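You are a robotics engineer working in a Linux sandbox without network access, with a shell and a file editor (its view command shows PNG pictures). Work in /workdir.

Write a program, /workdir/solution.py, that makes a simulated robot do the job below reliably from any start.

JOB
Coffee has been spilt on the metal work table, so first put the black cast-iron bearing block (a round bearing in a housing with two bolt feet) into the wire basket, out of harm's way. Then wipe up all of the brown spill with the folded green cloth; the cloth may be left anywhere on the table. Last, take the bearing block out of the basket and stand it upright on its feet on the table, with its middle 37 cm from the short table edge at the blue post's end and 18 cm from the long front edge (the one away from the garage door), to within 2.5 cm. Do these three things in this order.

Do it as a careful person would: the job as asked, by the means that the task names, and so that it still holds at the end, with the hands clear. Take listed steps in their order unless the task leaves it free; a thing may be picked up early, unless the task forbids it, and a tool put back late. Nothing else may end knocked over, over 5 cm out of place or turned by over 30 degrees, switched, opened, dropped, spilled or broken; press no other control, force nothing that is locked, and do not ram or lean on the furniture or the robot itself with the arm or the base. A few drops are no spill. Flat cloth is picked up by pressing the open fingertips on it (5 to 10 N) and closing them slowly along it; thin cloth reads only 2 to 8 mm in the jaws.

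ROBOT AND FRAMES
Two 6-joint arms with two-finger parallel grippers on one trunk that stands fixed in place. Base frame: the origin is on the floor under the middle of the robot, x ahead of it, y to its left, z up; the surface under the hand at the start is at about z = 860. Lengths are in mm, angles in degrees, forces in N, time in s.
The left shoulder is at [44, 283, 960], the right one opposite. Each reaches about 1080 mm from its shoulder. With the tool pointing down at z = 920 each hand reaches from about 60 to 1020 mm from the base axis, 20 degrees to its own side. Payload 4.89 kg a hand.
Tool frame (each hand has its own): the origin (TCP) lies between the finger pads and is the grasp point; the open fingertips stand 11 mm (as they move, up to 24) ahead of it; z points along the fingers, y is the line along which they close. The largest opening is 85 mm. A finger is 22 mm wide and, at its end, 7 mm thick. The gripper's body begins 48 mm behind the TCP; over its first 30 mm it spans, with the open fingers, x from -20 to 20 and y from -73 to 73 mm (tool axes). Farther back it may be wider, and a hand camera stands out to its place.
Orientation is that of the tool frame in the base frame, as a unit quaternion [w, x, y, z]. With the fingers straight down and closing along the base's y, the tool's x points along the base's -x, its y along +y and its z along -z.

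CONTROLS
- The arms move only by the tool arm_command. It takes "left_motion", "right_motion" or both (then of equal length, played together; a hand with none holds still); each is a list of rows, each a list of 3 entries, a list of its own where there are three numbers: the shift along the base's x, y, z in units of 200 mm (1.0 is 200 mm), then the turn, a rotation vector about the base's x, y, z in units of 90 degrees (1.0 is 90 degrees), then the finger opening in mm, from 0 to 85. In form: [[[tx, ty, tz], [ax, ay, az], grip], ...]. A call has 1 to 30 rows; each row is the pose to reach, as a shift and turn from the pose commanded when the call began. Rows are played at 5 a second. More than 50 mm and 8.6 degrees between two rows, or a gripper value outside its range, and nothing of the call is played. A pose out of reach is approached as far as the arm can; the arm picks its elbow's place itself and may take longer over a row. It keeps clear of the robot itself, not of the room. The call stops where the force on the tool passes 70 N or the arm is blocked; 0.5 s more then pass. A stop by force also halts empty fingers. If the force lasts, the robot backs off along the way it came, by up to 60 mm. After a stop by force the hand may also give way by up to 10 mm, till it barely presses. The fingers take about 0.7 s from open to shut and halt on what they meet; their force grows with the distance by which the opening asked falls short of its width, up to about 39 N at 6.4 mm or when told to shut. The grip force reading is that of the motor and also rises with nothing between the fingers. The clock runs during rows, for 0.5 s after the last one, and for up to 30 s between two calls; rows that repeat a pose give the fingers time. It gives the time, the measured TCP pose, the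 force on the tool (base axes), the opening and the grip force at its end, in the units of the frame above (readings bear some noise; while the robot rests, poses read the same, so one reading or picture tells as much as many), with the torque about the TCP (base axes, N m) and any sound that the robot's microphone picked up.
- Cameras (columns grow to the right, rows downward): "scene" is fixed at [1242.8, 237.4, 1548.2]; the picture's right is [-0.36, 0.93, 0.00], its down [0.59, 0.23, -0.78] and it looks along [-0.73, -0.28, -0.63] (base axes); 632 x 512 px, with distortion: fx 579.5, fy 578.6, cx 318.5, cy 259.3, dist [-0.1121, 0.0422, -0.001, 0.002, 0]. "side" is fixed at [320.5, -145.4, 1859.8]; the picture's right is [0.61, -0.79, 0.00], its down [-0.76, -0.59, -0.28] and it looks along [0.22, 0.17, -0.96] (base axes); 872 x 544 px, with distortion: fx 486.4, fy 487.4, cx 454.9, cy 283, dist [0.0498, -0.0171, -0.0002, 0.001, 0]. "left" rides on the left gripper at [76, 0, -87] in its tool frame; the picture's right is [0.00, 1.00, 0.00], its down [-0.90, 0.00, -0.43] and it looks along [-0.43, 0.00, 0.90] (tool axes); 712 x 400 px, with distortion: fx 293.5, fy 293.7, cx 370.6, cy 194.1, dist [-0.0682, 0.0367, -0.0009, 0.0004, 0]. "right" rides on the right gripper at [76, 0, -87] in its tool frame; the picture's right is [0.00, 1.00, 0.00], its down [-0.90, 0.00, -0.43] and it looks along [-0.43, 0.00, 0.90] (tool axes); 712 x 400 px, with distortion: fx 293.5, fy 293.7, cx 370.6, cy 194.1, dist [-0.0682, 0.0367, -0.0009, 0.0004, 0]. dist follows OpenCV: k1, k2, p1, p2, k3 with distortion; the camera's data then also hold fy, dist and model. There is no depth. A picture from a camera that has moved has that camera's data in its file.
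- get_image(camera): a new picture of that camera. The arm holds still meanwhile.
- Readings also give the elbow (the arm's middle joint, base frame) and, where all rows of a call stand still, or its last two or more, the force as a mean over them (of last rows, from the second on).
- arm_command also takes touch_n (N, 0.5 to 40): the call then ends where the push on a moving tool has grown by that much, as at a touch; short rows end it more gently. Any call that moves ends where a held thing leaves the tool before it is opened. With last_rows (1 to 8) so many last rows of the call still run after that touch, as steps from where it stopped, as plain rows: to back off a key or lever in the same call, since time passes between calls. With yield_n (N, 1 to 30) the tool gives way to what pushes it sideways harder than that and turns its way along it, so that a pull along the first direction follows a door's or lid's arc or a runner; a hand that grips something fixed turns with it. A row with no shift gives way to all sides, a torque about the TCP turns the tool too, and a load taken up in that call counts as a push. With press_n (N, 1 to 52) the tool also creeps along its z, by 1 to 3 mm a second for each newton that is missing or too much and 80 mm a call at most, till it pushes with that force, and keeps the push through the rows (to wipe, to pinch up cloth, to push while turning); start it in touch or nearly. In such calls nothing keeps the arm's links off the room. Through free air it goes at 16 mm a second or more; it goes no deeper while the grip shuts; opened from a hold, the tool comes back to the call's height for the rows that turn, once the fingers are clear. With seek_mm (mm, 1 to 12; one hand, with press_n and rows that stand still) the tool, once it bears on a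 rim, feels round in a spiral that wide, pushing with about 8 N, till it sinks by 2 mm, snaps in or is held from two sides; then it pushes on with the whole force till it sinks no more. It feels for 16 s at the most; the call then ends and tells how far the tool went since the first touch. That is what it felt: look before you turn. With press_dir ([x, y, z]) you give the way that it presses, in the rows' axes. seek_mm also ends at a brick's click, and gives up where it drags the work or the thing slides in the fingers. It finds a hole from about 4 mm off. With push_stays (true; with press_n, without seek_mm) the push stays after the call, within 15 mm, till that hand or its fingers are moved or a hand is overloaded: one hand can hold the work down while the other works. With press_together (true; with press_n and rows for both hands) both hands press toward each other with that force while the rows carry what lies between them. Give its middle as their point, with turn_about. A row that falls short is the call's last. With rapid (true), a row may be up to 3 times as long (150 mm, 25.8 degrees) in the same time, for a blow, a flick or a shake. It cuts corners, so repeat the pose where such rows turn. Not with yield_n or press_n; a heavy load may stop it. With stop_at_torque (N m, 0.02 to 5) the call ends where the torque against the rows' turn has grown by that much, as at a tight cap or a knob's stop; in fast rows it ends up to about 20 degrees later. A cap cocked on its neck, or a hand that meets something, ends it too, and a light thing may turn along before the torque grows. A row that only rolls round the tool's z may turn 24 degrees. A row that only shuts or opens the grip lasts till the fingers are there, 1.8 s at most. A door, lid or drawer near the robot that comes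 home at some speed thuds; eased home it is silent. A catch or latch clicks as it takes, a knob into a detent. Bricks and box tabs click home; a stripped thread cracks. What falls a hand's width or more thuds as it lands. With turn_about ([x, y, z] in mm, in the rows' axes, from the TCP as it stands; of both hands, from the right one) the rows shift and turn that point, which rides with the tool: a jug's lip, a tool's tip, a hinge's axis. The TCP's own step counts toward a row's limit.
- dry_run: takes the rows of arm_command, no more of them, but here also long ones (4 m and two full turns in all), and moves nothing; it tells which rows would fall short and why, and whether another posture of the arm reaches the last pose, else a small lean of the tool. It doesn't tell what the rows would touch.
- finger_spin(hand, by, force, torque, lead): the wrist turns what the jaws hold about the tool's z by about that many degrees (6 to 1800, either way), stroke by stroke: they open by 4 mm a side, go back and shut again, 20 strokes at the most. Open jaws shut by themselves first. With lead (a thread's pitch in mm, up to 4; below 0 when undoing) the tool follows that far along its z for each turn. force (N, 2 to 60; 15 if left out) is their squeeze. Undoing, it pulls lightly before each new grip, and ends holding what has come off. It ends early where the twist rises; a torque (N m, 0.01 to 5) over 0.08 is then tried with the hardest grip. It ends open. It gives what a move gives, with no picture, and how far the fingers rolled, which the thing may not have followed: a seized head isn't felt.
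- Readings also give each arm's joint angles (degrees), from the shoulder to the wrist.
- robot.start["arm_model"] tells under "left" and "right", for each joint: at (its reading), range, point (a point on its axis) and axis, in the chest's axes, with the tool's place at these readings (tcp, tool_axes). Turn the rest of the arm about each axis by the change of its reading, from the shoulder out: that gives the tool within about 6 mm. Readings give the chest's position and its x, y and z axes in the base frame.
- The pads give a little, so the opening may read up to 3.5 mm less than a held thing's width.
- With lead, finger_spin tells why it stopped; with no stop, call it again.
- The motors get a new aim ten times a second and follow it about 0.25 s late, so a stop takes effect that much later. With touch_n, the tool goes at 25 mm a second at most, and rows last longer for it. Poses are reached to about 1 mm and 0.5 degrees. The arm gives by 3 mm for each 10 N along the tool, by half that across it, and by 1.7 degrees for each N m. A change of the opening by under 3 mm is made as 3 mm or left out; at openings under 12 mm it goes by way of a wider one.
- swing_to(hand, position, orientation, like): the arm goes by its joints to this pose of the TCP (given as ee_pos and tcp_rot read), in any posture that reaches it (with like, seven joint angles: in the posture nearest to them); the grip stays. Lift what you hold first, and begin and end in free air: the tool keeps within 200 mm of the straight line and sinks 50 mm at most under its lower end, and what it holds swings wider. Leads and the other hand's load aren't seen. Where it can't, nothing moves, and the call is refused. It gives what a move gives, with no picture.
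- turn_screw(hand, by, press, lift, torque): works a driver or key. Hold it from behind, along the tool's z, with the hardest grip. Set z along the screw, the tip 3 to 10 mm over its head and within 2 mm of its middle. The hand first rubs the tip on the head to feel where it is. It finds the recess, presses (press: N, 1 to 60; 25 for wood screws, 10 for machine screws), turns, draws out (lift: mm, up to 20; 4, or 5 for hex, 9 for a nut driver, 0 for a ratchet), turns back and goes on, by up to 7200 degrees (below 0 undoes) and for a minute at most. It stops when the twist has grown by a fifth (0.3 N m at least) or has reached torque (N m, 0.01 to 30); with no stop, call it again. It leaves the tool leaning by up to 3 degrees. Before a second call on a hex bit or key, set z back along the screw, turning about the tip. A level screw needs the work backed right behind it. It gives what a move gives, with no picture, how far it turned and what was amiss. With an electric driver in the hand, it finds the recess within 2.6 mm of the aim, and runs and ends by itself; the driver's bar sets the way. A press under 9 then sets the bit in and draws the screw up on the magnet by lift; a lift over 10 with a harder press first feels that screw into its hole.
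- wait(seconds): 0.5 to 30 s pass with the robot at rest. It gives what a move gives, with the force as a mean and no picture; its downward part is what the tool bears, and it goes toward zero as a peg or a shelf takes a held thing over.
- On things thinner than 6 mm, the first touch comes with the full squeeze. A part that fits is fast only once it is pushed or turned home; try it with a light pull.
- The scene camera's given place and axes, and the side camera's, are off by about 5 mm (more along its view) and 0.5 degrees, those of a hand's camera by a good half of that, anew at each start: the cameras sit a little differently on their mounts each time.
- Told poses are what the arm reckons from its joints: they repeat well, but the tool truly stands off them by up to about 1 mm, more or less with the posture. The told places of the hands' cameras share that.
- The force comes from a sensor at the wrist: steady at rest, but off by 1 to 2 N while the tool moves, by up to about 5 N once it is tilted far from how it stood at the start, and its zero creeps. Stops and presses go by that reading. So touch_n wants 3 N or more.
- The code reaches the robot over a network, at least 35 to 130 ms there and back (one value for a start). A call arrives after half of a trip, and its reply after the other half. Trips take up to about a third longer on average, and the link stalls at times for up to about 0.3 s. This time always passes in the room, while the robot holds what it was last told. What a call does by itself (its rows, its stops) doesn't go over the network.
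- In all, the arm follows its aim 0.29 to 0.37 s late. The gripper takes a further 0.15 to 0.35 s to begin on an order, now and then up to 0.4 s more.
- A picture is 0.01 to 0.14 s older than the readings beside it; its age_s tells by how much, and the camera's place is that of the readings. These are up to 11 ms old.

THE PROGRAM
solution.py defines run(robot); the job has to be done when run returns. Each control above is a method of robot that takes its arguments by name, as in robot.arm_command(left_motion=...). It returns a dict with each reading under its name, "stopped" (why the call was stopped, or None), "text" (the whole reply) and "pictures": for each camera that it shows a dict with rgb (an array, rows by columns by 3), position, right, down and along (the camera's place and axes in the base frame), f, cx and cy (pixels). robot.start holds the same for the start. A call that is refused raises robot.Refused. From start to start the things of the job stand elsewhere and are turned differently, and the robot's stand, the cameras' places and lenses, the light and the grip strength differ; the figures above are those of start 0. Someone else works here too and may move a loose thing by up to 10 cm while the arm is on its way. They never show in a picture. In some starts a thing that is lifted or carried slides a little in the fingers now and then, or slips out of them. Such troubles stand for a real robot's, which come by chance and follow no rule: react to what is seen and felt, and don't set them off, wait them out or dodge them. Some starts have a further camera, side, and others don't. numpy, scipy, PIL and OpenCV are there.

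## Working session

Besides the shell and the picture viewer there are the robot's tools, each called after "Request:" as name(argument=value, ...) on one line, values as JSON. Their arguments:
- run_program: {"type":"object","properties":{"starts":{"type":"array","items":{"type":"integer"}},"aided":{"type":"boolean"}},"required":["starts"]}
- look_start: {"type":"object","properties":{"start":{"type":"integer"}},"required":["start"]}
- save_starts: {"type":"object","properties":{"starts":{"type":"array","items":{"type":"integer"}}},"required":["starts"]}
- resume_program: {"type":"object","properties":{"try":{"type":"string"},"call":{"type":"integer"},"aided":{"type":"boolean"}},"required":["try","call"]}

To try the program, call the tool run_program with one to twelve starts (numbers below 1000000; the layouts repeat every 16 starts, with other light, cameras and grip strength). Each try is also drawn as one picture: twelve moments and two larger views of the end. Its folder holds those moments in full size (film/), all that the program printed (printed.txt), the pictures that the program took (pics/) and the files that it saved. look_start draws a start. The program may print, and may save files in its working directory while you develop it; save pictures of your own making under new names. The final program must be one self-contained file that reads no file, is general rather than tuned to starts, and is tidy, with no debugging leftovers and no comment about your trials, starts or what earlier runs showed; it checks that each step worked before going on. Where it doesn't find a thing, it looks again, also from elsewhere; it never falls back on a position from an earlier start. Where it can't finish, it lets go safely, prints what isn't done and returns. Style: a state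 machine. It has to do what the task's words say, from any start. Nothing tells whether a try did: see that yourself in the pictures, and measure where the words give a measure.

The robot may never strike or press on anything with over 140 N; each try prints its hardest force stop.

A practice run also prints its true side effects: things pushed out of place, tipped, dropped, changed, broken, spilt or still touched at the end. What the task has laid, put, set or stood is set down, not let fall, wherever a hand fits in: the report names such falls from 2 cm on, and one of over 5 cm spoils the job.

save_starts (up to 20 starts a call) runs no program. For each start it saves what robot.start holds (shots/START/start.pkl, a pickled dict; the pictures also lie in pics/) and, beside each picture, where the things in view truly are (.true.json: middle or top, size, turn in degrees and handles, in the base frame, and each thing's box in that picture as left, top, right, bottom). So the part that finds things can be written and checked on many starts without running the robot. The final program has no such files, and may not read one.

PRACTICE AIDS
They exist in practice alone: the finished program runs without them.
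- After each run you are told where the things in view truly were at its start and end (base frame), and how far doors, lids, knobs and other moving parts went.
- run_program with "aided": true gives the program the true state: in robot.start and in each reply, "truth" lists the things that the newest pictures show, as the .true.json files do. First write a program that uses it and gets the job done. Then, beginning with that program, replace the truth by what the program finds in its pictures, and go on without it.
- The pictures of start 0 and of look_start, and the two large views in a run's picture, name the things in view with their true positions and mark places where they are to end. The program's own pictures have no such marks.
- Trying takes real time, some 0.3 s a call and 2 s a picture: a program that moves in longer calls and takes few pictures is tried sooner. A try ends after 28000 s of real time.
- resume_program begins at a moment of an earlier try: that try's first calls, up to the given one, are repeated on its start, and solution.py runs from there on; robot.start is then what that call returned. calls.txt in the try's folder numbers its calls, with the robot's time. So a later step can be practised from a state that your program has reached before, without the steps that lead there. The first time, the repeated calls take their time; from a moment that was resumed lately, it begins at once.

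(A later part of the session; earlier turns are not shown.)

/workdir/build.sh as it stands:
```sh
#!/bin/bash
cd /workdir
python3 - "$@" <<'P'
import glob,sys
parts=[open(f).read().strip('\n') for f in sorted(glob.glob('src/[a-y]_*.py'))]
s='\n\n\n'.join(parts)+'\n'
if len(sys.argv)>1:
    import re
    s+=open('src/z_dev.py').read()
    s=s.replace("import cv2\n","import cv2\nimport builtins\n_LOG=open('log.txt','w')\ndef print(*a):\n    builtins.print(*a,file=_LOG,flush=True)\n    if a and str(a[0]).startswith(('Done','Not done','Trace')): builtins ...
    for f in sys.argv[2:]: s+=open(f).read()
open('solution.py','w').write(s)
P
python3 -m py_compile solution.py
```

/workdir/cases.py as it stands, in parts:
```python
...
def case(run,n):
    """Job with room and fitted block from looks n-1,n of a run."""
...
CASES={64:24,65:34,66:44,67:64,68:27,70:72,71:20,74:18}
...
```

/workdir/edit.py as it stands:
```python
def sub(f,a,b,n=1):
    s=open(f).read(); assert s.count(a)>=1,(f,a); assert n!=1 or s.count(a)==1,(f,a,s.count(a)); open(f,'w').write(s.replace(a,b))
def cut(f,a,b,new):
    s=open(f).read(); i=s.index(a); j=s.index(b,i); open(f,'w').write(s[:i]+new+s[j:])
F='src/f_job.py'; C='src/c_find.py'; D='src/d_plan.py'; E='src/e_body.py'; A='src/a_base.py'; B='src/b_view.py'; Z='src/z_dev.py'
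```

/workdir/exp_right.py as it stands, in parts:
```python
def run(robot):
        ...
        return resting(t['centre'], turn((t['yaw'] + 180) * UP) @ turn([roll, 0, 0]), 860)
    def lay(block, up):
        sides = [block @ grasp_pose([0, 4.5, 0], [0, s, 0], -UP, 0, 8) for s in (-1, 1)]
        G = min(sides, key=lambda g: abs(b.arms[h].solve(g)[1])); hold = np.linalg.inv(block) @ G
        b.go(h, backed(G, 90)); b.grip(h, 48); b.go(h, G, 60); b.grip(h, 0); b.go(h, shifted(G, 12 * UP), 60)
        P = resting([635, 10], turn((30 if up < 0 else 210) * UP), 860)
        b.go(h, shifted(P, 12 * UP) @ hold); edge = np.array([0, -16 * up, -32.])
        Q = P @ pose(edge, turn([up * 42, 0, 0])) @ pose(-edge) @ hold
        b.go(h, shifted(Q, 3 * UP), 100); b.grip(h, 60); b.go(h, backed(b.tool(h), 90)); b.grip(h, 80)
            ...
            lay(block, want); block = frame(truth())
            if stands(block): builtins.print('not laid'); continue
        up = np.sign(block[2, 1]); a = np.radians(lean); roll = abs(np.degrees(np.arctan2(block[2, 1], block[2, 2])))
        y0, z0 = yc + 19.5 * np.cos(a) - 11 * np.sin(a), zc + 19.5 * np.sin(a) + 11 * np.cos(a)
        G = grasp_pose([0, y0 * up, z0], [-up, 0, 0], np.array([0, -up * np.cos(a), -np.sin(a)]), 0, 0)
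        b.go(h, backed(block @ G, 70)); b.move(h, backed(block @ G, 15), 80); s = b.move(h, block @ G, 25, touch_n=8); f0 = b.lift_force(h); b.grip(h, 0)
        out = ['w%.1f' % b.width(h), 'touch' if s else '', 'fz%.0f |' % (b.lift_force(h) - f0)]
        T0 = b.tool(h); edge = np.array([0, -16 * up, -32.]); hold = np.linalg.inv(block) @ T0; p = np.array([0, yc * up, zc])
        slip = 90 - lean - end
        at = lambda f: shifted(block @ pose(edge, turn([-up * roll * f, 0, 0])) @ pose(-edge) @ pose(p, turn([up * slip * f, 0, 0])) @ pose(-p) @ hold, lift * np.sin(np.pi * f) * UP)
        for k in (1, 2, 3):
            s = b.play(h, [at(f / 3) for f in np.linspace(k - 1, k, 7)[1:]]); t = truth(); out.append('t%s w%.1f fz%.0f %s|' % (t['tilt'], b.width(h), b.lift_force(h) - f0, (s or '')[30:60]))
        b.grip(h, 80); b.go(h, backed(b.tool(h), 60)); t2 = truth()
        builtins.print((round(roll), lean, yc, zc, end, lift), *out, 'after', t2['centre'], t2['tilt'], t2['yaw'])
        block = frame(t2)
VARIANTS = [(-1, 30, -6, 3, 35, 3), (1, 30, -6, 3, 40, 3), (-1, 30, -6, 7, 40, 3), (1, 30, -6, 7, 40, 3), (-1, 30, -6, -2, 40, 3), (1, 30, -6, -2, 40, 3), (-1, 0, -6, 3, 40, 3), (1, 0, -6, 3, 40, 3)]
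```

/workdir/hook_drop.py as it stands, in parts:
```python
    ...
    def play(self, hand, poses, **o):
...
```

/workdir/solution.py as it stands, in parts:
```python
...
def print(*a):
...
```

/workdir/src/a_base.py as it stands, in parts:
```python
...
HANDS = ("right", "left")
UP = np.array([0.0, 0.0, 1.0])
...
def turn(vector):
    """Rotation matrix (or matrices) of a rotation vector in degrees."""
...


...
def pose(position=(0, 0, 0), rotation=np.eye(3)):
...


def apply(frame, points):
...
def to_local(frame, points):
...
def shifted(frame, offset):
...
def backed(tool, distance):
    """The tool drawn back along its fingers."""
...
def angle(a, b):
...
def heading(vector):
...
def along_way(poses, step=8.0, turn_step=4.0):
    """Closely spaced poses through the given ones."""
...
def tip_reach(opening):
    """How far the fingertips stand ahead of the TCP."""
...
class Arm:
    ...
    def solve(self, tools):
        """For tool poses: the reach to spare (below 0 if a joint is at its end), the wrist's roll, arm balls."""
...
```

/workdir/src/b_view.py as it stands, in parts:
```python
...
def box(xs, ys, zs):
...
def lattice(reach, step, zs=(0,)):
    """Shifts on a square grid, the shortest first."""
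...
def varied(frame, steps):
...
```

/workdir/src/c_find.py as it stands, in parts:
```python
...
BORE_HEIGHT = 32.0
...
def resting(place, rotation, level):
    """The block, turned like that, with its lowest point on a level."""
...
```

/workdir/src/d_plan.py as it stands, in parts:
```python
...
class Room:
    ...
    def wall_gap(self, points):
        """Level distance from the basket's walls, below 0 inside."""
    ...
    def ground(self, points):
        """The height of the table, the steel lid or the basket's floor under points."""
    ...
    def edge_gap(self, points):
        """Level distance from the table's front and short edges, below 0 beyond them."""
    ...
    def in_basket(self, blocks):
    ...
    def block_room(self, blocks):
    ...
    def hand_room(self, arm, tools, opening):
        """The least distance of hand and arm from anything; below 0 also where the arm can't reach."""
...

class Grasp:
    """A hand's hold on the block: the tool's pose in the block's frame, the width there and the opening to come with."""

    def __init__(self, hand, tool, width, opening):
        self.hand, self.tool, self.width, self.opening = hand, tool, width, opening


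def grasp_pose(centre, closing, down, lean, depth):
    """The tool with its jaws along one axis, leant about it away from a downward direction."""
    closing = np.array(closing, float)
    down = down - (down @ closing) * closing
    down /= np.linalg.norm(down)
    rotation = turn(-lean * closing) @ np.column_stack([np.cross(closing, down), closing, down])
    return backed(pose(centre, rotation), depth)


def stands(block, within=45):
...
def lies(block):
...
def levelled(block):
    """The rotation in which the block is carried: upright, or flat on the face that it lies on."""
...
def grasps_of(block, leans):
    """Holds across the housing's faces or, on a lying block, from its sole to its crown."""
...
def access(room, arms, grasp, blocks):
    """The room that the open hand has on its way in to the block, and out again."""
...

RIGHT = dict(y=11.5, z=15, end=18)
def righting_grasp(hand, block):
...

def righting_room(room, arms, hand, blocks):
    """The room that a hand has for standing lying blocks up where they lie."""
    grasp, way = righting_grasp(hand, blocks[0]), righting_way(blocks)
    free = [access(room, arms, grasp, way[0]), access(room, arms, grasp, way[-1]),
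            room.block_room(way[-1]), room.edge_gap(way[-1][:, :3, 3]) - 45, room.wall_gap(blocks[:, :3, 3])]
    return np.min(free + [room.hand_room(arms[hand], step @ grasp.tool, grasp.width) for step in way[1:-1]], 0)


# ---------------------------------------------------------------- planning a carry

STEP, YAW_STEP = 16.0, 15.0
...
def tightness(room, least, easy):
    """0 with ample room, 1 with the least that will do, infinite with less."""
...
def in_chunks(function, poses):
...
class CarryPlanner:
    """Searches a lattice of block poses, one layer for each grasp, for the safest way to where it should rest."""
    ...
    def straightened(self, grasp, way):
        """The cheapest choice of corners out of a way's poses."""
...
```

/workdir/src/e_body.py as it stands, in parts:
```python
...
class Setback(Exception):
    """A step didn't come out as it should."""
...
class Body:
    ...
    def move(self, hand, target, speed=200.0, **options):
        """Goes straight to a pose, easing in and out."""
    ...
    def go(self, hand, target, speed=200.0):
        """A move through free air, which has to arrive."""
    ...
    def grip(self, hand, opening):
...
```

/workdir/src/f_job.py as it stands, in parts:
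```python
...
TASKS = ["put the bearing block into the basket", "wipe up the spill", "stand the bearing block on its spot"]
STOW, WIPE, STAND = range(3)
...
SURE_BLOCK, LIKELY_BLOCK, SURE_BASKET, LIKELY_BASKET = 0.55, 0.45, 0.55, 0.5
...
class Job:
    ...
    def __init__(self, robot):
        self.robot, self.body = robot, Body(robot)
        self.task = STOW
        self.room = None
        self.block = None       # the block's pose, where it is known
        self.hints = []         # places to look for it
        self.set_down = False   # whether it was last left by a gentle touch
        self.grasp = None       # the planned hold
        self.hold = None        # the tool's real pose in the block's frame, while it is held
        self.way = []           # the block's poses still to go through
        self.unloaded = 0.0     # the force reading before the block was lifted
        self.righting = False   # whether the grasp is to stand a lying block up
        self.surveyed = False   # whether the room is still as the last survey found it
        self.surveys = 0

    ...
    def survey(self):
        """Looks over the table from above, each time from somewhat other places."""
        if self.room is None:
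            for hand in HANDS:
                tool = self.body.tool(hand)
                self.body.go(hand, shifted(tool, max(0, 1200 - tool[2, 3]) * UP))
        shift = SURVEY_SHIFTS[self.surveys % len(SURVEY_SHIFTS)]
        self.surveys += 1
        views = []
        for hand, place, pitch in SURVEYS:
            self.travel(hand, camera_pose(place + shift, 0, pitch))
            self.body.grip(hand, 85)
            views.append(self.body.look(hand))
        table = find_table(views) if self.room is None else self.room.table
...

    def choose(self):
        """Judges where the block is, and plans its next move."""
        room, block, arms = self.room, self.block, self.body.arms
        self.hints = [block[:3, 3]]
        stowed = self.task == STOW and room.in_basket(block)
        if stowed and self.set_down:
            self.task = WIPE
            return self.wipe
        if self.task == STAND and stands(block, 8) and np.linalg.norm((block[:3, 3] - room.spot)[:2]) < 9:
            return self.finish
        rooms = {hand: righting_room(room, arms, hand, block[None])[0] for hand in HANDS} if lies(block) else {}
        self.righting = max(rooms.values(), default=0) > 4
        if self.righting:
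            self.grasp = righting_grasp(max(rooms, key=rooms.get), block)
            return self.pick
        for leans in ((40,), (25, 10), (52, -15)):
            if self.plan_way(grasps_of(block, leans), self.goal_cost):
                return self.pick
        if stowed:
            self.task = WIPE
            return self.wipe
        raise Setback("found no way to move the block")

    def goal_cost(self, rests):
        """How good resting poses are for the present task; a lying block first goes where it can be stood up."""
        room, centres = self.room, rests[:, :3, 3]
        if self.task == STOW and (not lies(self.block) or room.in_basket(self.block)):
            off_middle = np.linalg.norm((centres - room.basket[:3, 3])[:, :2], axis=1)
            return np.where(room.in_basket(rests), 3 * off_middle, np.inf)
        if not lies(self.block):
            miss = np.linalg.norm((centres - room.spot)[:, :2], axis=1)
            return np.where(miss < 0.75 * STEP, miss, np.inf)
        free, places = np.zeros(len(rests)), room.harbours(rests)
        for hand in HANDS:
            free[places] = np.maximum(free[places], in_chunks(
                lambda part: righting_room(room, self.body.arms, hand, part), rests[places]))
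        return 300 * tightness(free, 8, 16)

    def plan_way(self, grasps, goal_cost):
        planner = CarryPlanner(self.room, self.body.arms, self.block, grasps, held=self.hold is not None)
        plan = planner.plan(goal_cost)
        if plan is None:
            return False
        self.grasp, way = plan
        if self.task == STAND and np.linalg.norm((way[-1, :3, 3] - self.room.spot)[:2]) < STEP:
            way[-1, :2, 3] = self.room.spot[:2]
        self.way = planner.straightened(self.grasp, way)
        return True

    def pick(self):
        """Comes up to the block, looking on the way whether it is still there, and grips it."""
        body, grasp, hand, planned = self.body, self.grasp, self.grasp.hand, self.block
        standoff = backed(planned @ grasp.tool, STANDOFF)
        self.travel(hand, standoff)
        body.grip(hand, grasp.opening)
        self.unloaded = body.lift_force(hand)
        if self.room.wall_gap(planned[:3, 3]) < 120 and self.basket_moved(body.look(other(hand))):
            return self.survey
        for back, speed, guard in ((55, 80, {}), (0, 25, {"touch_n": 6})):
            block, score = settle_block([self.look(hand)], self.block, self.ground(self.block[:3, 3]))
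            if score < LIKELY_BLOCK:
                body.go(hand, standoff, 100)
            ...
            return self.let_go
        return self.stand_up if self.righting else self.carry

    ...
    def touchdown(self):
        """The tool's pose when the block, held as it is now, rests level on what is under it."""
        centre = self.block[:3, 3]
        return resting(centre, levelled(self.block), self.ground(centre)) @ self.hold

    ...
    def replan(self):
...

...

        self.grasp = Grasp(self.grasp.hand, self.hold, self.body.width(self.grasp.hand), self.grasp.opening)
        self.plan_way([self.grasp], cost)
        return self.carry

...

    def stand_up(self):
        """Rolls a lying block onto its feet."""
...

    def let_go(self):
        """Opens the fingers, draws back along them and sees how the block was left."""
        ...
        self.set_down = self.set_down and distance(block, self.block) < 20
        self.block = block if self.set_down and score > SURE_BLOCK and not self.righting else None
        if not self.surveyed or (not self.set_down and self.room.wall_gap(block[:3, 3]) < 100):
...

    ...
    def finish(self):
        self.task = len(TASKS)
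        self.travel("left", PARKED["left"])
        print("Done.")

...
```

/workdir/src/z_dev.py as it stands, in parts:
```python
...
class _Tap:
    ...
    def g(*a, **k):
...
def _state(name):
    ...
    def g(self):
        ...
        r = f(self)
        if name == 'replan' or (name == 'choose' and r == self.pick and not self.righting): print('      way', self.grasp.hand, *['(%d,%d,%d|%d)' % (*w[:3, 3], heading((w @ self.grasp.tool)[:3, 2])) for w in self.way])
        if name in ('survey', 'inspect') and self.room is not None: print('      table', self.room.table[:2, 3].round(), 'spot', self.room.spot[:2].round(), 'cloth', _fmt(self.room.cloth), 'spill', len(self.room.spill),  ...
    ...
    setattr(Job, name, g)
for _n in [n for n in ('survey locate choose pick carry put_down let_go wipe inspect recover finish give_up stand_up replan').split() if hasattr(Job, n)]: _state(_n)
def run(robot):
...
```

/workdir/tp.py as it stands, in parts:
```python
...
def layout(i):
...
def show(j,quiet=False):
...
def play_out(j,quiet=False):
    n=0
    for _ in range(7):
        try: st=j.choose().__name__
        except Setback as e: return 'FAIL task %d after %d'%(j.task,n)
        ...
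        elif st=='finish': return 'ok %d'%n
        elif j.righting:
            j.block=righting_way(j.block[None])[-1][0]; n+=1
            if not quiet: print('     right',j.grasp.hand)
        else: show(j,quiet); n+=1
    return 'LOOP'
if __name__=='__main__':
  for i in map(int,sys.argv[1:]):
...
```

Request:
resume_program(try="016_start70", call=234, aided=true)

```text
start 70: the program crashed; ended at 552 s after 26 calls; force stops 0; side effects: pillow block tipped; picture: runs/025_start70/film.png
truly, at the start (base frame, mm): black pillow block bearing middle [923.0, 13.0, 893.0], turned -90.0 degrees; wire parts basket top [590.0, -239.0, 868.0], turned 94.0 degrees; folded cleaning cloth middle [715.0, 227.0, 870.0], turned -16.0 degrees; table front strip top [625.0, -420.0, 860.0], turned -90.0 degrees; wire parts basket middle [586.0, -239.0, 954.0], turned 94.0 degrees
truly, at the end (base frame, mm): black pillow block bearing middle [603.0, 66.0, 874.0], turned 28.0 degrees; wire parts basket top [591.0, -240.0, 868.0], turned 94.0 degrees; folded cleaning cloth middle [664.0, 264.0, 870.0], turned -16.0 degrees; table front strip top [625.0, -420.0, 860.0], turned -90.0 degrees; bearing inner ring middle [603.0, 66.0, 876.0], turned to -84.4 degrees (shut 0.0, open 360.0); dark v-belt sheave middle [905.0, 152.0, 872.0], turned -90.0 degrees; wire parts basket middle [586.0, -240.0, 954.0], turned 94.0 degrees; split coupling cover middle [910.0, 276.0, 892.0], turned -90.0 degrees; polished stepped shaft middle [972.0, 126.0, 873.0], turned -90.0 degrees
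truly, parts that move: bearing inner ring turns from 0 (shut) to 360 (open) degrees: -79 at the start, -84.5 to -78.9 on the way, -84.4 at the end; long puller jaw turns from -4 (shut) to 45 (open) degrees: -0 at the start, -0 to -0 on the way, -0 at the end; short puller jaw turns from -4 (shut) to 45 (open) degrees: -0 at the start, -0 to -0 on the way, -0 at the end
(81, 30, -6, 3, 35, 3) w60.5  fz-0 | t62 w60.5 fz-7 | t44 w60.5 fz-7 | t24 w60.2 fz-5 | after [635.0, -45.0, 893.0] 0 -116.0
Traceback (most recent call last):
  File "solution.py", line 1518, in run
    b.go(h, backed(block @ G, 70)); b.move(h, backed(block @ G, 15), 80); s = b.move(h, block @ G, 25, touch_n=8); f0 = b.lift_force(h); b.grip(h, 0)
    ~~~~^^^^^^^^^^^^^^^^^^^^^^^^^^
  File "solution.py", line 1002, in go
    raise Setback(f"the {hand} hand didn't arrive")
<run_path>.Setback: the right hand didn't arrive
```

```bash
cd /workdir && python3 - <<'P'
exec(open('edit.py').read())
cut(D,'RIGHT = dict','def righting_room','''RIGHT = dict(y=-6, z=3, lean=30, end=10)
def righting_grasp(hand, block, side=1):
    """A hold with the pads' corners on both sides of a lying block's round housing, from the side of its crown."""
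    up = np.sign(block[2, 1])
    down = turn([RIGHT['lean'] * up, 0, 0]) @ [0, -up, 0]
    tool = grasp_pose([0, RIGHT['y'] * up, RIGHT['z']], [-up * side, 0, 0], down, 0, tip_reach(60))
    return Grasp(hand, shifted(tool, 11 * side * tool[:3, 0]), 60, 80)


def righting_way(blocks):
    """The poses of lying blocks as they roll over the lower edge of their soles till they would fall on their feet."""
    up = np.sign(blocks[0, 2, 1])
    roll = np.degrees(np.arctan2(blocks[0, 2, 1], blocks[0, 2, 2])) - RIGHT['end'] * up
    edge = np.array([0, -16 * up, -BORE_HEIGHT])
    return [blocks @ pose(edge, turn([-share * roll, 0, 0])) @ pose(-edge) for share in np.linspace(0, 1, 7)]


''')
P
cat > t4.py <<'E'
exec(open('cases.py').read().split("if __name__")[0]); exec(open('tp.py').read().split("if __name__")[0])
np.set_printoptions(suppress=True,linewidth=200)
j=case('016_start70',72)
for r in (-81,97):
  b=resting([0,0],turn([r,0,0]),860); print(righting_grasp('left',b).tool[:3].round(2).tolist(), (b@righting_grasp('left',b).tool)[2,3])
for p in ([672,-4],[600,0],[560,20]):
 for h in HANDS:
  for r in (-81,97):
    print(p,h,r,[int(righting_room(j.room,j.body.arms,h,resting(p,turn((y-90*np.sign(-r))*UP)@turn([r,0,0]),860)[None])[0]) for y in range(0,360,15)])
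E
python3 t4.py
```

```text
[[0.0, 1.0, 0.0, 0.0], [0.5, 0.0, 0.87, -4.97], [0.87, 0.0, -0.5, 22.04]] 889.1031542206549
[[0.0, -1.0, 0.0, 0.0], [-0.5, 0.0, -0.87, 4.97], [0.87, 0.0, -0.5, 22.04]] 876.3263949268578
[672, -4] right -81 [-50, -50, -50, -50, -50, -52, -42, -14, 9, -50, -50, -50, -50, -50, -50, -50, -50, -50, -50, -50, 22, 27, 38, 52]
[672, -4] right 97 [-50, -50, -50, -52, -50, -50, -50, -11, 5, -50, -50, -50, -50, -50, -50, -50, -50, -50, -50, -50, -11, 0, -50, -50]
[672, -4] left -81 [-50, -50, 41, 29, -7, -50, -50, -50, -50, -50, -50, -50, -50, -50, -50, -50, 18, 5, 1, -50, -50, -50, -50, -50]
[672, -4] left 97 [-50, -50, -50, 5, -8, -50, -50, -50, -50, -50, -50, -50, -50, -50, -50, -50, -16, -20, -50, -50, -50, -50, -50, -50]
[600, 0] right -81 [23, -50, -50, -50, -24, -36, -35, -21, -6, 23, -50, -50, -50, -50, -50, -50, -50, -50, -50, -50, 15, 25, 28, 25]
[600, 0] right 97 [-50, -50, -50, -50, -50, -50, -33, -19, -6, 5, -50, -50, -50, -50, -50, -50, -50, -50, -50, -50, -21, 5, 5, 5]
[600, 0] left -81 [23, 25, 28, 35, 5, -50, -50, -50, -50, -50, -50, -50, -50, -50, -50, 49, 27, 14, 8, 8, 15, -50, -50, -50]
[600, 0] left 97 [-50, -50, 5, 5, 4, -50, -50, -50, -50, -50, -50, -50, -50, -50, -50, 5, -6, -20, -19, -50, -50, -50, -50, -50]
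[560, 20] right -81 [-16, -50, -50, -50, -1, -14, -22, -13, 1, 23, 35, -50, -50, -50, -50, -50, -50, -50, -50, -50, 3, -4, -11, -14]
[560, 20] right 97 [-50, -50, -50, -50, -50, -50, -24, -14, 0, 5, 5, -50, -50, -50, -50, -50, -50, -50, -50, -50, -8, -8, -15, -19]
[560, 20] left -81 [-16, -14, -11, -4, 3, 1, -50, -50, -50, -50, -50, -50, -50, -50, 57, 50, 42, 33, 23, 12, 3, -50, -50, -50]
[560, 20] left 97 [-50, -19, -15, -8, 1, -1, -50, -50, -50, -50, -50, -50, -50, -50, 5, 5, 5, -4, -13, -12, -50, -50, -50, -50]
```

```bash
cd /workdir && python3 - <<'P'
exec(open('edit.py').read())
X='exp_right.py'
sub(X,"P = resting([635, 10], turn((30 if up < 0 else 210) * UP), 860)","P = resting([565, 25], turn((240 if up < 0 else 60) * UP), 860)")
sub(X,"G = min(sides, key=lambda g: abs(b.arms[h].solve(g)[1]));","P = resting([565, 25], turn((240 if up < 0 else 60) * UP), 860); G = min(sides, key=lambda g: abs(b.arms[h].solve(P @ np.linalg.inv(block) @ g)[1]) + abs(b.arms[h].solve(g)[1]));")
sub(X,"b.go(h, backed(G, 90)); b.grip(h, 48)","via(backed(G, 90)); b.grip(h, 48)")
sub(X,"b.go(h, shifted(P, 12 * UP) @ hold); edge","via(shifted(P, 12 * UP) @ hold, 0); edge")
sub(X,"        b.go(h, backed(block @ G, 70)); b.move","        via(backed(block @ G, 70)); b.move")
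sub(X,"    def lay(","""    def via(T, lift=30):
        r0, r1 = [float(b.arms[h].solve(x)[1]) for x in (b.tool(h), T)]
        if abs(r0 - r1) > 120:
            now = b.tool(h); mid = pose(now[:3, 3] + lift * UP, turn(-(r1 - r0) / 2 * UP) @ now[:3, :3]); mid2 = pose(now[:3, 3] + lift * UP, turn((r1 - r0) / 2 * UP) @ now[:3, :3])
            b.go(h, min((mid, mid2), key=lambda m: abs(b.arms[h].solve(m)[1] - (r0 + r1) / 2)))
        b.go(h, T)
    def lay(""")
sub(X,"slip = 90 - lean - end","slip = 0; roll -= end")
cut(X,"VARIANTS = [","\n","VARIANTS = [(-1, 30, -6, 3, 15, 0), (1, 30, -1, 3, 12, 0), (-1, 30, -6, 7, 12, 0), (1, 30, -1, 7, 12, 0), (-1, 30, -6, -2, 12, 0), (1, 30, -1, -2, 12, 0), (1, 20, -4, 3, 15, 0), (1, 30, 2, 3, 12, 0)]")
P
./build.sh dev exp_right.py
```

```text
(no output)
```

Request:
resume_program(try="016_start70", call=234, aided=true)

```text
start 70: the program crashed; ended at 617 s after 59 calls; force stops 0; side effects: pillow block tipped; pillow block is still touched; picture: runs/026_start70/film.png
truly, at the start (base frame, mm): black pillow block bearing middle [923.0, 13.0, 893.0], turned -90.0 degrees; wire parts basket top [590.0, -239.0, 868.0], turned 94.0 degrees; folded cleaning cloth middle [715.0, 227.0, 870.0], turned -16.0 degrees; table front strip top [625.0, -420.0, 860.0], turned -90.0 degrees; wire parts basket middle [586.0, -239.0, 954.0], turned 94.0 degrees
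truly, at the end (base frame, mm): black pillow block bearing middle [589.0, 24.0, 881.0], turned 10.0 degrees; wire parts basket top [591.0, -240.0, 868.0], turned 94.0 degrees; folded cleaning cloth middle [664.0, 264.0, 870.0], turned -16.0 degrees; table front strip top [625.0, -420.0, 860.0], turned -90.0 degrees; bearing inner ring middle [589.0, 24.0, 880.0], turned to -74.0 degrees (shut 0.0, open 360.0); wire parts basket middle [586.0, -240.0, 954.0], turned 94.0 degrees; dark v-belt sheave middle [905.0, 152.0, 872.0], turned -90.0 degrees; polished stepped shaft middle [972.0, 126.0, 873.0], turned -90.0 degrees; split coupling cover middle [910.0, 276.0, 892.0], turned -90.0 degrees; long puller jaw middle [1028.0, 135.0, 868.0], turned to -0.0 degrees (shut -4.0, open 45.0); short puller jaw middle [1049.0, 103.0, 868.0], turned to -0.0 degrees (shut -4.0, open 45.0); corroded stub shaft middle [1065.0, -61.0, 874.0], turned -90.0 degrees
truly, parts that move: bearing inner ring turns from 0 (shut) to 360 (open) degrees: -79 at the start, -80.5 to -61.8 on the way, -74 at the end; long puller jaw turns from -4 (shut) to 45 (open) degrees: -0 at the start, -0 to -0 on the way, -0 at the end; short puller jaw turns from -4 (shut) to 45 (open) degrees: -0 at the start, -0 to -0 on the way, -0 at the end
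(66, 30, -6, 3, 15, 0) w60.5  fz-0 | t61 w60.2 fz-2 | t38 w60.2 fz-6 | t15 w60.2 fz-4 | after [612.0, -34.0, 893.0] 0 -118.0
(85, 30, -1, 3, 12, 0) w59.5  fz0 | t70 w59.5 fz-5 | t36 w57.0 fz5 | t0 w57.9 fz12 | after [588.0, 9.0, 893.0] 0 -109.0
Traceback (most recent call last):
  File "solution.py", line 1532, in run
    s = b.play(h, [at(f / 3) for f in np.linspace(k - 1, k, 7)[1:]]); t = truth(); out.append('t%s w%.1f fz%.0f %s|' % (t['tilt'], b.width(h), b.lift_force(h) - f0, (s or '')[30:60]))
  File "solution.py", line 980, in play
    self.reading = self.robot.arm_command(**{hand + "_motion": rows}, **options)
                   ~~~~~~~~~~~~~~~~~~~~~~^^^^^^^^^^^^^^^^^^^^^^^^^^^^^^^^^^^^^^^
  File "solution.py", line 1445, in arm_command
    def arm_command(s, **k): return s.r.arm_command(**k)
                                    ~~~~~~~~~~~~~~~^^^^^
Refused: row 1 steps farther than a row can; nothing moved
```

```bash
cd /workdir
python3 - <<'P'
exec(open('edit.py').read())
cut(D,'RIGHT = dict','# ---------------------------------------------------------------- planning a carry','''def settled(room, block):
    """The block level on the ground under it."""
    return resting(block[:3, 3], levelled(block), float(room.ground(block[:3, 3])))


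# ---------------------------------------------------------------- nudging a fallen block

PAD_RIM = box([-11, 0, 11], [0], tip_reach(60) - np.arange(36))


def light_grasp(hand, block, side, lean):
    """A hold with the pads' rims on both sides of the round housing, just above where it flares."""
    down = np.array([0, -np.sign(block[2, 1]), 0]) if lies(block) else -UP
    tool = grasp_pose([0, 9 * down[1] + 2.5 * lies(block), 0], [side, 0, 0], down, lean, tip_reach(60))
    _, ys, zs = apply(tool, PAD_RIM).T
    return Grasp(hand, shifted(tool, (2 - zs[np.abs(ys) < 11].min()) * UP), 60, 80, light=True)


def righting_grasps(block):
    """The light holds that come from the side of a lying block's crown."""
    return [light_grasp(hand, block, side, -30 * side * np.sign(block[2, 1])) for hand in HANDS for side in (-1, 1)]


def righting_way(blocks):
    """The poses of lying blocks as they roll over the lower edge of their soles till they would fall on their feet."""
    up = np.sign(blocks[0, 2, 1])
    roll = np.degrees(np.arctan2(blocks[0, 2, 1], blocks[0, 2, 2])) - 12 * up
    edge = np.array([0, -16 * up, -BORE_HEIGHT])
    return [blocks @ pose(edge, turn([-share * roll, 0, 0])) @ pose(-edge) for share in np.linspace(0, 1, 7)]


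def righting_room(room, arms, grasp, blocks):
    """The room there is for standing lying blocks up where they lie."""
    way = righting_way(blocks)
    free = [access(room, arms, grasp, way[0]), access(room, arms, grasp, way[-1]),
            room.block_room(way[-1]), room.edge_gap(way[-1][:, :3, 3]) - 45, room.wall_gap(blocks[:, :3, 3])]
    return np.min(free + [room.hand_room(arms[grasp.hand], step @ grasp.tool, grasp.width) for step in way[2:-1]], 0)


def plan_righting(room, arms, block):
    """A light hold and the way for standing the block up where it lies, or None."""
    blocks = settled(room, block)[None]
    options = righting_grasps(block) if lies(block) and angle(block, blocks[0]) < 15 else []
    free, grasp = max(((righting_room(room, arms, grasp, blocks)[0], grasp) for grasp in options),
                      key=lambda option: option[0], default=(0, None))
    return (grasp, [step[0] for step in righting_way(blocks)]) if free > 4 else None


def plan_drag(room, arms, block):
    """A light hold and the way for dragging a hemmed-in block to where a firm hold has room, or None."""
    def rooms(grasps, blocks):
        return np.array([access(room, arms, grasp, blocks) for grasp in grasps])

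    grasps = [light_grasp(hand, block, side, lean) for hand in HANDS for side in (-1, 1) for lean in range(-48, 49, 12)]
    first = rooms(grasps, block[None])[:, 0]
    grasps = [grasps[k] for k in np.argsort(-first) if first[k] > 0]
    steps = np.array([(*shift, 0, 0, yaw) for shift in lattice(126, 18) for yaw in range(-90, 91, 15)])
    rests = varied(settled(room, block), steps)
    rests[:, 2, 3] += room.ground(rests[:, :3, 3]) - room.ground(block[:3, 3])
    effort = np.linalg.norm(steps, axis=1)
    fit = (room.block_room(rests) > 10) & (room.edge_gap(rests[:, :3, 3]) > 30) & (effort > 0)
    fit &= room.in_basket(rests) == (room.wall_gap(block[:3, 3]) < 0)
    rests, effort = rests[fit], effort[fit]
    costs = effort + 200 * tightness(rooms(grasps_of(block, (40, 25)), rests).max(0), 9, 22)
    least = min(room.block_room(block), 6) - 2
    for k in np.argsort(costs)[:min(np.isfinite(costs).sum(), 300)]:
        for way in ([block, rests[k]], [block, pose(rests[k, :3, 3], levelled(block)), rests[k]]):
            poses = along_way(way)
            for grasp in grasps if room.block_room(poses).min() > least else []:
                free = room.hand_room(arms[grasp.hand], shifted(poses @ grasp.tool, 3 * UP), grasp.width)
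                if free.min() > min(free[0] - 1, 4) and access(room, arms, grasp, poses[-1:])[0] > 3:
                    return grasp, way
    return None


''')
cut(D,'class Grasp','def grasp_pose','''class Grasp:
    """A hand's hold on the block: the tool's pose in the block's frame, the width there and the opening to come with.

    A light hold is good for dragging or tipping the block, not for carrying it.
    """

    def __init__(self, hand, tool, width, opening, light=False):
        self.hand, self.tool, self.width, self.opening, self.light = hand, tool, width, opening, light


''')
sub(F,"        self.righting = False   # whether the grasp is to stand a lying block up\n","")
cut(F,'    def choose(self)','    def goal_cost','''    def choose(self):
        """Judges where the block is, and plans its next move."""
        room, block, arms = self.room, self.block, self.body.arms
        self.hints = [block[:3, 3]]
        if self.task == STOW:
            arrived = room.in_basket(block)
        else:
            arrived = stands(block, 8) and np.linalg.norm((block[:3, 3] - room.spot)[:2]) < 9
        if not (arrived and self.set_down):
            plan = plan_righting(room, arms, block)
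            for leans in ((40,), (25, 10), (52, -15)):
                plan = plan or self.plan_carry(grasps_of(block, leans), self.goal_cost)
            plan = plan or plan_drag(room, arms, block)
            if plan:
                self.grasp, self.way = plan
                return self.pick
        if not arrived:
            raise Setback("found no way to move the block")
        self.task += 1
        return self.wipe if self.task == WIPE else self.finish

''')
sub(F,'''        for hand in HANDS:
            free[places] = np.maximum(free[places], in_chunks(
                lambda part: righting_room(room, self.body.arms, hand, part), rests[places]))''','''        for grasp in righting_grasps(self.block):
            free[places] = np.maximum(free[places], in_chunks(
                lambda part: righting_room(room, self.body.arms, grasp, part), rests[places]))''')
cut(F,'    def plan_way','    def pick(self)','''    def plan_carry(self, grasps, goal_cost):
        """One of the grasps and the corners of the block's way with it, or None."""
        held = self.hold is not None
        if not held and max(access(self.room, self.body.arms, grasp, self.block[None])[0] for grasp in grasps) < 2:
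            return None
        planner = CarryPlanner(self.room, self.body.arms, self.block, grasps, held)
        plan = planner.plan(goal_cost)
        if plan is None:
            return None
        grasp, way = plan
        if self.task == STAND and np.linalg.norm((way[-1, :3, 3] - self.room.spot)[:2]) < STEP:
            way[-1, :2, 3] = self.room.spot[:2]
        return grasp, planner.straightened(grasp, way)

''')
sub(F,"return self.stand_up if self.righting else self.carry","return self.nudge if grasp.light else self.carry")
sub(F,'''        centre = self.block[:3, 3]
        return resting(centre, levelled(self.block), self.ground(centre)) @ self.hold''','''        return settled(self.room, self.block) @ self.hold''')
sub(F,"        self.plan_way([self.grasp], cost)\n","        self.grasp, self.way = self.plan_carry([self.grasp], cost) or (self.grasp, self.way)\n")
cut(F,'    def stand_up(self)','    def let_go','''    def nudge(self):
        """With a light hold, rolls a lying block onto its feet or drags a hemmed-in one free."""
        body, hand = self.body, self.grasp.hand
        tools = [body.tool(hand)] + [shifted(step @ self.hold, 2 * UP) for step in self.way[1:]]
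        body.play(hand, along_way(tools, 5.0, 4.0)[1:], touch_n=25)
        self.block = body.tool(hand) @ np.linalg.inv(self.hold)
        self.hints = [self.block[:3, 3]]
        return self.let_go

''')
sub(F," and score > SURE_BLOCK and not self.righting else None"," and score > SURE_BLOCK else None")
sub(F,"        self.task = len(TASKS)\n","")
sub(Z,"stand_up replan","nudge replan")
sub(Z," and not self.righting","")
sub(Z,"print('      way', self.grasp.hand,","print('      way', self.grasp.hand, 'LIGHT' * self.grasp.light,")
cut('tp.py',"        elif j.righting:","        else: show","""        elif j.grasp.light:
            w=j.way[-1]; n+=1; j.kinds+='U' if lies(j.block) and not lies(w) else 'D'; j.block=settled(j.room,w); j.set_down=False
            if not quiet: print('     nudge',j.grasp.hand,j.kinds[-1],len(j.way),to_local(j.room.basket,w[:3,3]).round())
""")
sub('tp.py',"        else: show(j,quiet); n+=1","        else: show(j,quiet); n+=1; j.kinds+='c'")
sub('tp.py',"    n=0\n    for _ in range(7):","    n=0; j.kinds=''\n    for _ in range(10):")
P
cat > t4.py <<'E'
exec(open('cases.py').read().split("if __name__")[0]); exec(open('tp.py').read().split("if __name__")[0])
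np.set_printoptions(suppress=True,linewidth=200)
for r in (-81,97,0):
  b=resting([0,0],turn([r,0,0]),860); print([g.tool[:3,3].round(1).tolist() for g in (righting_grasps(b)[:2] if r else [light_grasp('left',b,1,l) for l in (0,40)])])
for s,n in CASES.items():
    j=case('016_start%d'%s,n); t0=time.time(); b=j.block
    print(s,'in basket frame',to_local(j.room.basket,b[:3,3]).round(),'yaw',round(heading(b[:3,0])-heading(j.room.basket[:3,0]))%360,'up',b[2,:3].round(2),'room %.0f'%j.room.block_room(b), play_out(j,True),j.kinds,'%.0f s'%(time.time()-t0),flush=True)
E
python3 t4.py
```

```text
[[0.0, -5.0, 21.0], [0.0, -5.0, 21.0]]
[[0.0, 10.0, 21.0], [0.0, 10.0, 21.0]]
[[0.0, 0.0, 21.0], [0.0, 12.2, 23.6]]
64 in basket frame [66. 13. 35.] yaw 348 up [ 0.   -0.99  0.16] room -2 FAIL task 2 after 0  1 s
65 in basket frame [36. 29. 34.] yaw 60 up [ 0.   -0.99  0.16] room 6 FAIL task 2 after 0  1 s
66 in basket frame [27. 40. 46.] yaw 0 up [0. 0. 1.] room 20 FAIL task 2 after 0  1 s
67 in basket frame [119. 115.  32.] yaw 135 up [ 0. -0.  1.] room 5 ok 2 Dc 3 s
68 in basket frame [ 6. 38. 49.] yaw 359 up [ 0.04 -0.08  1.  ] room 22 FAIL task 2 after 0  1 s
70 in basket frame [-32. 174.  29.] yaw 24 up [-0.   -0.99  0.15] room 34 ok 3 cUc 5 s
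71 in basket frame [184.  54.  22.] yaw 84 up [ 0.   -0.99  0.15] room 26 ok 4 DUcc 5 s
74 in basket frame [ 138. -103.   34.] yaw 41 up [-0.02 -0.07  1.  ] room -3 ok 3 Dcc 5 s
```

```bash
cd /workdir && cat > t5.py <<'E'
exec(open('cases.py').read().split("if __name__")[0]); exec(open('tp.py').read().split("if __name__")[0])
np.set_printoptions(suppress=True,linewidth=200)
for s in (64,65,66,68):
    j=case('016_start%d'%s,CASES[s]); room,arms,block=j.room,j.body.arms,j.block
    print(s,'basket',to_local(room.table,room.basket[:3,3]).round(),round(heading(room.basket[:3,0])),room.basket[:3,3].round())
    for hand in HANDS:
      print('  ',hand,[[int(access(room,arms,light_grasp(hand,block,side,lean),block[None])[0]) for lean in range(-48,49,12)] for side in (-1,1)])
    steps = np.array([(*shift, 0, 0, yaw) for shift in lattice(126, 18) for yaw in range(-90, 91, 15)])
    rests = varied(settled(room, block), steps)
    fit=(room.block_room(rests) > 10)&room.in_basket(rests); rests=rests[fit]
    a=np.array([access(room,arms,g,rests) for g in grasps_of(block,(40,25))]).max(0)
    print('   fit',fit.sum(),'edge',(room.edge_gap(rests[:,:3,3])>30).sum(),'best',np.sort(a)[-8:].round(), steps[fit][np.argsort(-a)[:3]][:,[0,1,5]].tolist())
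E
python3 t5.py
```

```text
64 basket [ 110. -643.   -0.] 102 [ 550. -279.  860.]
   right [[-50, -50, -50, -50, -50, -50, -50, -50, -50], [-15, -18, -12, -18, -37, -16, -10, -12, -13]]
   left [[-13, -12, -10, -9, -37, -50, -50, -50, -50], [-50, -50, -50, -50, -37, -16, -10, -12, -13]]
   fit 184 edge 184 best [16. 16. 16. 18. 18. 19. 19. 20.] [[36.0, -90.0, 90.0], [18.0, -36.0, -60.0], [18.0, -36.0, -75.0]]
65 basket [ 126. -624.   -2.] 90 [ 568. -260.  858.]
   right [[-8, -8, -16, -17, -23, -35, -32, -24, -46], [-22, -24, -32, -35, -23, -13, -16, -8, -8]]
   left [[-50, -50, -50, -17, -23, -35, -32, -24, -46], [-22, -24, -32, -35, -23, -13, -50, -50, -50]]
   fit 192 edge 192 best [14. 14. 14. 14. 19. 20. 21. 21.] [[36.0, -72.0, 30.0], [36.0, -54.0, 30.0], [36.0, -36.0, 30.0]]
66 basket [ 130. -625.   -3.] 89 [ 618. -208.  857.]
   right [[-50, -50, -50, -50, -50, -50, -50, -50, -50], [-50, -12, -28, -35, -21, 5, 15, 7, 0]]
   left [[0, 7, -14, -12, -5, -50, -50, -50, -50], [-50, -50, -50, -50, -21, 5, 15, 7, 0]]
   fit 209 edge 209 best [21. 21. 21. 22. 22. 22. 22. 22.] [[36.0, -54.0, 90.0], [36.0, -54.0, -90.0], [36.0, -72.0, -90.0]]
68 basket [ 117. -613.   -3.] 5 [ 509. -299.  857.]
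   right [[0, 6, -2, -19, -15, -23, -38, -15, -2], [-9, -10, -38, -23, -10, 15, 14, 6, 0]]
   left [[0, 6, -2, -19, -15, -50, -50, -50, -50], [-50, -50, -50, -50, -10, 15, 14, 6, 0]]
   fit 194 edge 192 best [23. 25. 25. 25. 26. 26. 26. 26.] [[0.0, -36.0, -90.0], [0.0, -36.0, 90.0], [18.0, -36.0, 90.0]]
```

```bash
cd /workdir && python3 - <<'P'
exec(open('edit.py').read())
sub(D,'''def light_grasp(hand, block, side, lean):
    """A hold with the pads' rims''','''def round_pinch(hand, block, side, lean):
    """A light hold with the pads' rims''')
sub(D,'''def righting_grasps(block):
    """The light holds that come from the side of a lying block's crown."""
    return [light_grasp(''','''def pinches(block):
    """All sorts of light holds, also with the jaws tipped sideways: on the housing, and on a lying block's feet."""
    leans = range(-48, 49, 12)
    ways = [(hand, side, lean) for hand in HANDS for side in (-1, 1) for lean in leans]
    holds = grasps_of(block, leans) + [round_pinch(hand, block, side, lean) for hand, side, lean in ways]
    if lies(block):
        down = np.array([0, -np.sign(block[2, 1]), 0])
        feet = [Grasp(hand, grasp_pose([end, 0, -24.5], [0, 0, side], down, lean, tip_reach(14)), 15, 36)
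                for hand, side, lean in ways for end in (-50, 50)]
        holds += [foot for foot in feet if foot.tool[0, 2] * np.sign(foot.tool[0, 3]) < 0.3]
    return [Grasp(hold.hand, hold.tool @ pose(rotation=turn([tip, 0, 0])), hold.width, hold.opening, light=True)
            for hold in holds for tip in ((-10, 0, 10) if hold.width > 50 else (-22, -11, 0, 11, 22))]


def righting_grasps(block):
    """The light holds that come from the side of a lying block's crown."""
    return [round_pinch(''')
cut(D,'def plan_drag','# ---------------------------------------------------------------- planning a carry','''def step_counts(free):
    """For each cell of a grid: the number of steps from its middle through free cells."""
    steps = np.full(free.shape, np.inf)
    steps[tuple(np.array(free.shape) // 2)] = 0
    neighbours = ndimage.generate_binary_structure(3, 2)
    for count in range(1, 60):
        steps[free & np.isinf(steps) & ndimage.binary_dilation(np.isfinite(steps), neighbours)] = count
    return steps


def plan_drag(room, arms, block):
    """A light hold and the way for dragging a hemmed-in block to where a firm hold has more room, or None."""
    def measure(function, cells):
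        values = np.full(cells.shape, -np.inf)
        values[cells] = in_chunks(function, rests[cells])
        return values

    def firm_room(blocks):
        return np.max([access(room, arms, grasp, blocks) for grasp in grasps_of(block, (40, 25))], 0)

    start = settled(room, block)
    index = np.moveaxis(np.indices((29, 29, 33)), 0, -1)
    moves = np.insert((index - (14, 14, 16)) * (8, 8, 7.5), [2, 2, 2], 0, -1)
    rests = varied(start, moves.reshape(-1, 6)).reshape(*index.shape[:3], 4, 4)
    free = room.edge_gap(rests[..., :3, 3]) > min(room.edge_gap(start[:3, 3]) - 1, 30)
    block_rooms = measure(room.block_room, free)
    free = np.isfinite(step_counts(block_rooms > np.clip(room.block_room(start) - 2, -8, 5)))
    firm = measure(firm_room, free & (index % 2 == 0).all(-1) & (block_rooms > 4))
    lack = np.where(firm > min(firm_room(start[None])[0] + 4, 12), np.maximum(18 - firm, 0), np.inf)
    holds = pinches(block)
    rooms = np.array([access(room, arms, hold, block[None])[0] for hold in holds])
    fitting = [k for k in np.argsort(-rooms) if rooms[k] > 0]
    least, best = np.inf, None
    for k in fitting[::len(fitting) // 40 + 1]:
        hold = holds[k]
        hand_rooms = measure(lambda part: room.hand_room(arms[hold.hand], part @ hold.tool, hold.width), free)
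        steps = step_counts(hand_rooms > min(rooms[k] - 1, 3))
        costs = steps + 3 * lack + 3 * max(12 - rooms[k], 0)
        costs[measure(lambda part: access(room, arms, hold, part), costs < least) < 1] = np.inf
        if costs.min() < least:
            least, best = costs.min(), (hold, steps, index.reshape(-1, 3)[costs.argmin()])
    if best is None:
        return None
    hold, steps, end = best
    way = [end]
    while steps[tuple(way[0])] > 0:
        before = index[(steps == steps[tuple(way[0])] - 1) & (np.sum((index - way[0]) ** 2, -1) <= 2)]
        way.insert(0, before[np.argmin(np.sum((before - (14, 14, 16)) ** 2, 1))])
    return hold, [rests[tuple(cell)] for cell in way]


''')
sub('tp.py',"len(j.way),","len(j.way),j.grasp.width,'acc %.0f'%access(j.room,j.body.arms,j.grasp,b0[None])[0],")
sub('tp.py',"        try: st=j.choose()","        b0=j.block\n        try: st=j.choose()")
sub('t4.py',"[light_grasp(","[round_pinch(")
sub('t4.py',"play_out(j,True)","play_out(j,s not in (64,65,66,68))")
P
python3 t4.py 2>&1 | cut -c1-220
```

```text
[[0.0, -5.0, 21.0], [0.0, -5.0, 21.0]]
[[0.0, 10.0, 21.0], [0.0, 10.0, 21.0]]
[[0.0, 0.0, 21.0], [0.0, 12.2, 23.6]]
64 in basket frame [66. 13. 35.] yaw 348 up [ 0.   -0.99  0.16] room -2 FAIL task 2 after 0  5 s
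     nudge right D 5 15 acc 5 [ 4. 13. 35.]
     right acc 12 hand 22 block 9 edge 110 (109,-623,17|-25) (125,-623,17|-10)
     right acc 19 hand 11 block 9 edge 77 (125,-623,17|-10) (125,-591,61|-10) (93,-575,84|19) (77,-559,84|34) (77,-543,84|34) (76,-463,84|4) (92,-415,3|4) (107,-367,3|19)
     nudge left U 7 60 acc 21 [289.  35.  34.]
     left acc 55 hand 66 block 66 edge 92 (91,-335,15|-149) (179,-370,15|-149)
65 in basket frame [36. 29. 34.] yaw 60 up [ 0.   -0.99  0.16] room 6 ok 5 DccUc 10 s
     nudge right D 7 60 acc 12 [27.  8. 46.]
     nudge right D 7 31 acc 8 [-21.   7.  46.]
     left acc 19 hand 14 block 15 edge 83 (129,-640,29|-1) (130,-560,96|-1) (82,-512,96|-46) (83,-464,96|-76) (83,-432,96|-76) (115,-400,15|-76) (179,-369,15|-76)
66 in basket frame [27. 40. 46.] yaw 0 up [0. 0. 1.] room 20 ok 3 DDc 7 s
67 in basket frame [119. 115.  32.] yaw 135 up [ 0. -0.  1.] room 5 ok 2 Dc 7 s
     nudge left D 8 60 acc 10 [-28.   9.  47.]
     left acc 4 hand 13 block 12 edge 84 (83,-599,29|-40) (101,-614,29|-55) (116,-613,29|-70)
     left acc 19 hand 13 block 16 edge 103 (116,-613,29|-70) (116,-613,73|-70) (114,-581,96|-55) (105,-485,96|-10) (103,-453,15|-10) (179,-370,15|-10)
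68 in basket frame [ 6. 38. 49.] yaw 359 up [ 0.04 -0.08  1.  ] room 22 ok 3 Dcc 7 s
70 in basket frame [-32. 174.  29.] yaw 24 up [-0.   -0.99  0.15] room 34 ok 3 cUc 6 s
71 in basket frame [184.  54.  22.] yaw 84 up [ 0.   -0.99  0.15] room 26 ok 5 DcUcc 13 s
74 in basket frame [ 138. -103.   34.] yaw 41 up [-0.02 -0.07  1.  ] room -3 ok 3 Dcc 8 s
```

```bash
cd /workdir && cat > cover.py <<'E'
import os; os.environ['OMP_NUM_THREADS']='1'; os.environ['OPENBLAS_NUM_THREADS']='1'
exec(open('tp.py').read().split("if __name__")[0])
def sample_case(k):
    rng=np.random.default_rng(k); j=layout(k%16); room=j.room; inside=(k//16)%2==0; roll=(0,-81,97,-81,0)[k%5]
    while True:
        p=apply(room.basket,[[rng.uniform(-230,230),rng.uniform(-200,200),0]])[0]; g=room.wall_gap(p)
        if (g<0)!=inside or g>80 or (not inside and (to_local(room.basket,p)@room.basket[:3,:3].T)[1]<30) or (not inside and room.edge_gap(p)<30): continue
        b=resting(p,turn(rng.uniform(0,360)*UP)@turn([roll,0,0]),j.ground(p))
        if room.block_room(b)>-1: break
    j.block=b; j.set_down=False
    if k%3==0: j.task=STAND; room.spill=room.spill[:0]; room.cloth[:3,3]=apply(room.table,[[170,-115,0]])[0]
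    return j,roll,inside
if __name__=='__main__':
  for k in eval(sys.argv[1]):
    j,roll,inside=sample_case(k); b=j.block; t0=time.time(); task=j.task
    r=play_out(j,True)
    print(k,'in' if inside else 'out',roll,'task',task,to_local(j.room.basket,b[:3,3])[:2].round(),round(heading(b[:3,0])-heading(j.room.basket[:3,0]))%360,r,j.kinds,'%.0fs'%(time.time()-t0),flush=True)
E
(python3 cover.py "range(0,96,2)" > o1.txt 2>&1 &) ; timeout 570 python3 cover.py "range(1,96,2)" > o2.txt 2>&1; cat o1.txt o2.txt | wc -l; cat o1.txt o2.txt | grep -v " ok " | sort -n; cat o1.txt o2.txt | grep " ok " | awk '{print $2,$3,$(NF-1)}' | sort | awk '{k=$1" "$2; a[k]=a[k]" "$3} END{for(k in a) print k":"a[k]}'
```

```text
94
6 in -81 task 2 [-21.  16.] 165 FAIL task 2 after 1 D 6s
12 in 97 task 2 [  0. -20.] 335 FAIL task 2 after 0  2s
33 in -81 task 2 [-34. -42.] 217 FAIL task 2 after 0  2s
41 in -81 task 0 [-33.  38.] 337 FAIL task 2 after 0  5s
66 in -81 task 2 [-14.  -7.] 187 FAIL task 2 after 1 D 5s
68 in -81 task 0 [ 9. -9.] 347 FAIL task 2 after 1 D 8s
71 in -81 task 0 [25. 18.] 14 FAIL task 2 after 1 D 8s
72 in 97 task 2 [ 4. 25.] 188 FAIL task 2 after 0  3s
73 in -81 task 0 [-27. -20.] 0 FAIL task 2 after 1 D 8s
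out 0: Dc Dcc c c c c c cc cc cc cc cc cc cc cc cc cc ccc
out 97: DcUc DcUcc DcUcc cUc cUc cUcc cUcc cUcc
in 0: Dc Dc Dc Dc Dc Dcc Dcc Dcc Dcc Dcc Dcc Dcc Dcc Dcc Dcc c c cc cc cc
in -81: DDccUc DcUc DcUc DcUc DccUc DccUc DccUc DccUc DccUc DccUc ccUc
out -81: DcUcc DcUcc DcUcc DcUcc cUc cUc cUc cUc cUc cUc cUc cUcc cUcc cUcc cUcc cUcc cUcc cUcc cUcc cUccc
in 97: DcUc DccUc DccUc DccUc DccUc DccUc ccUc ccUc
```

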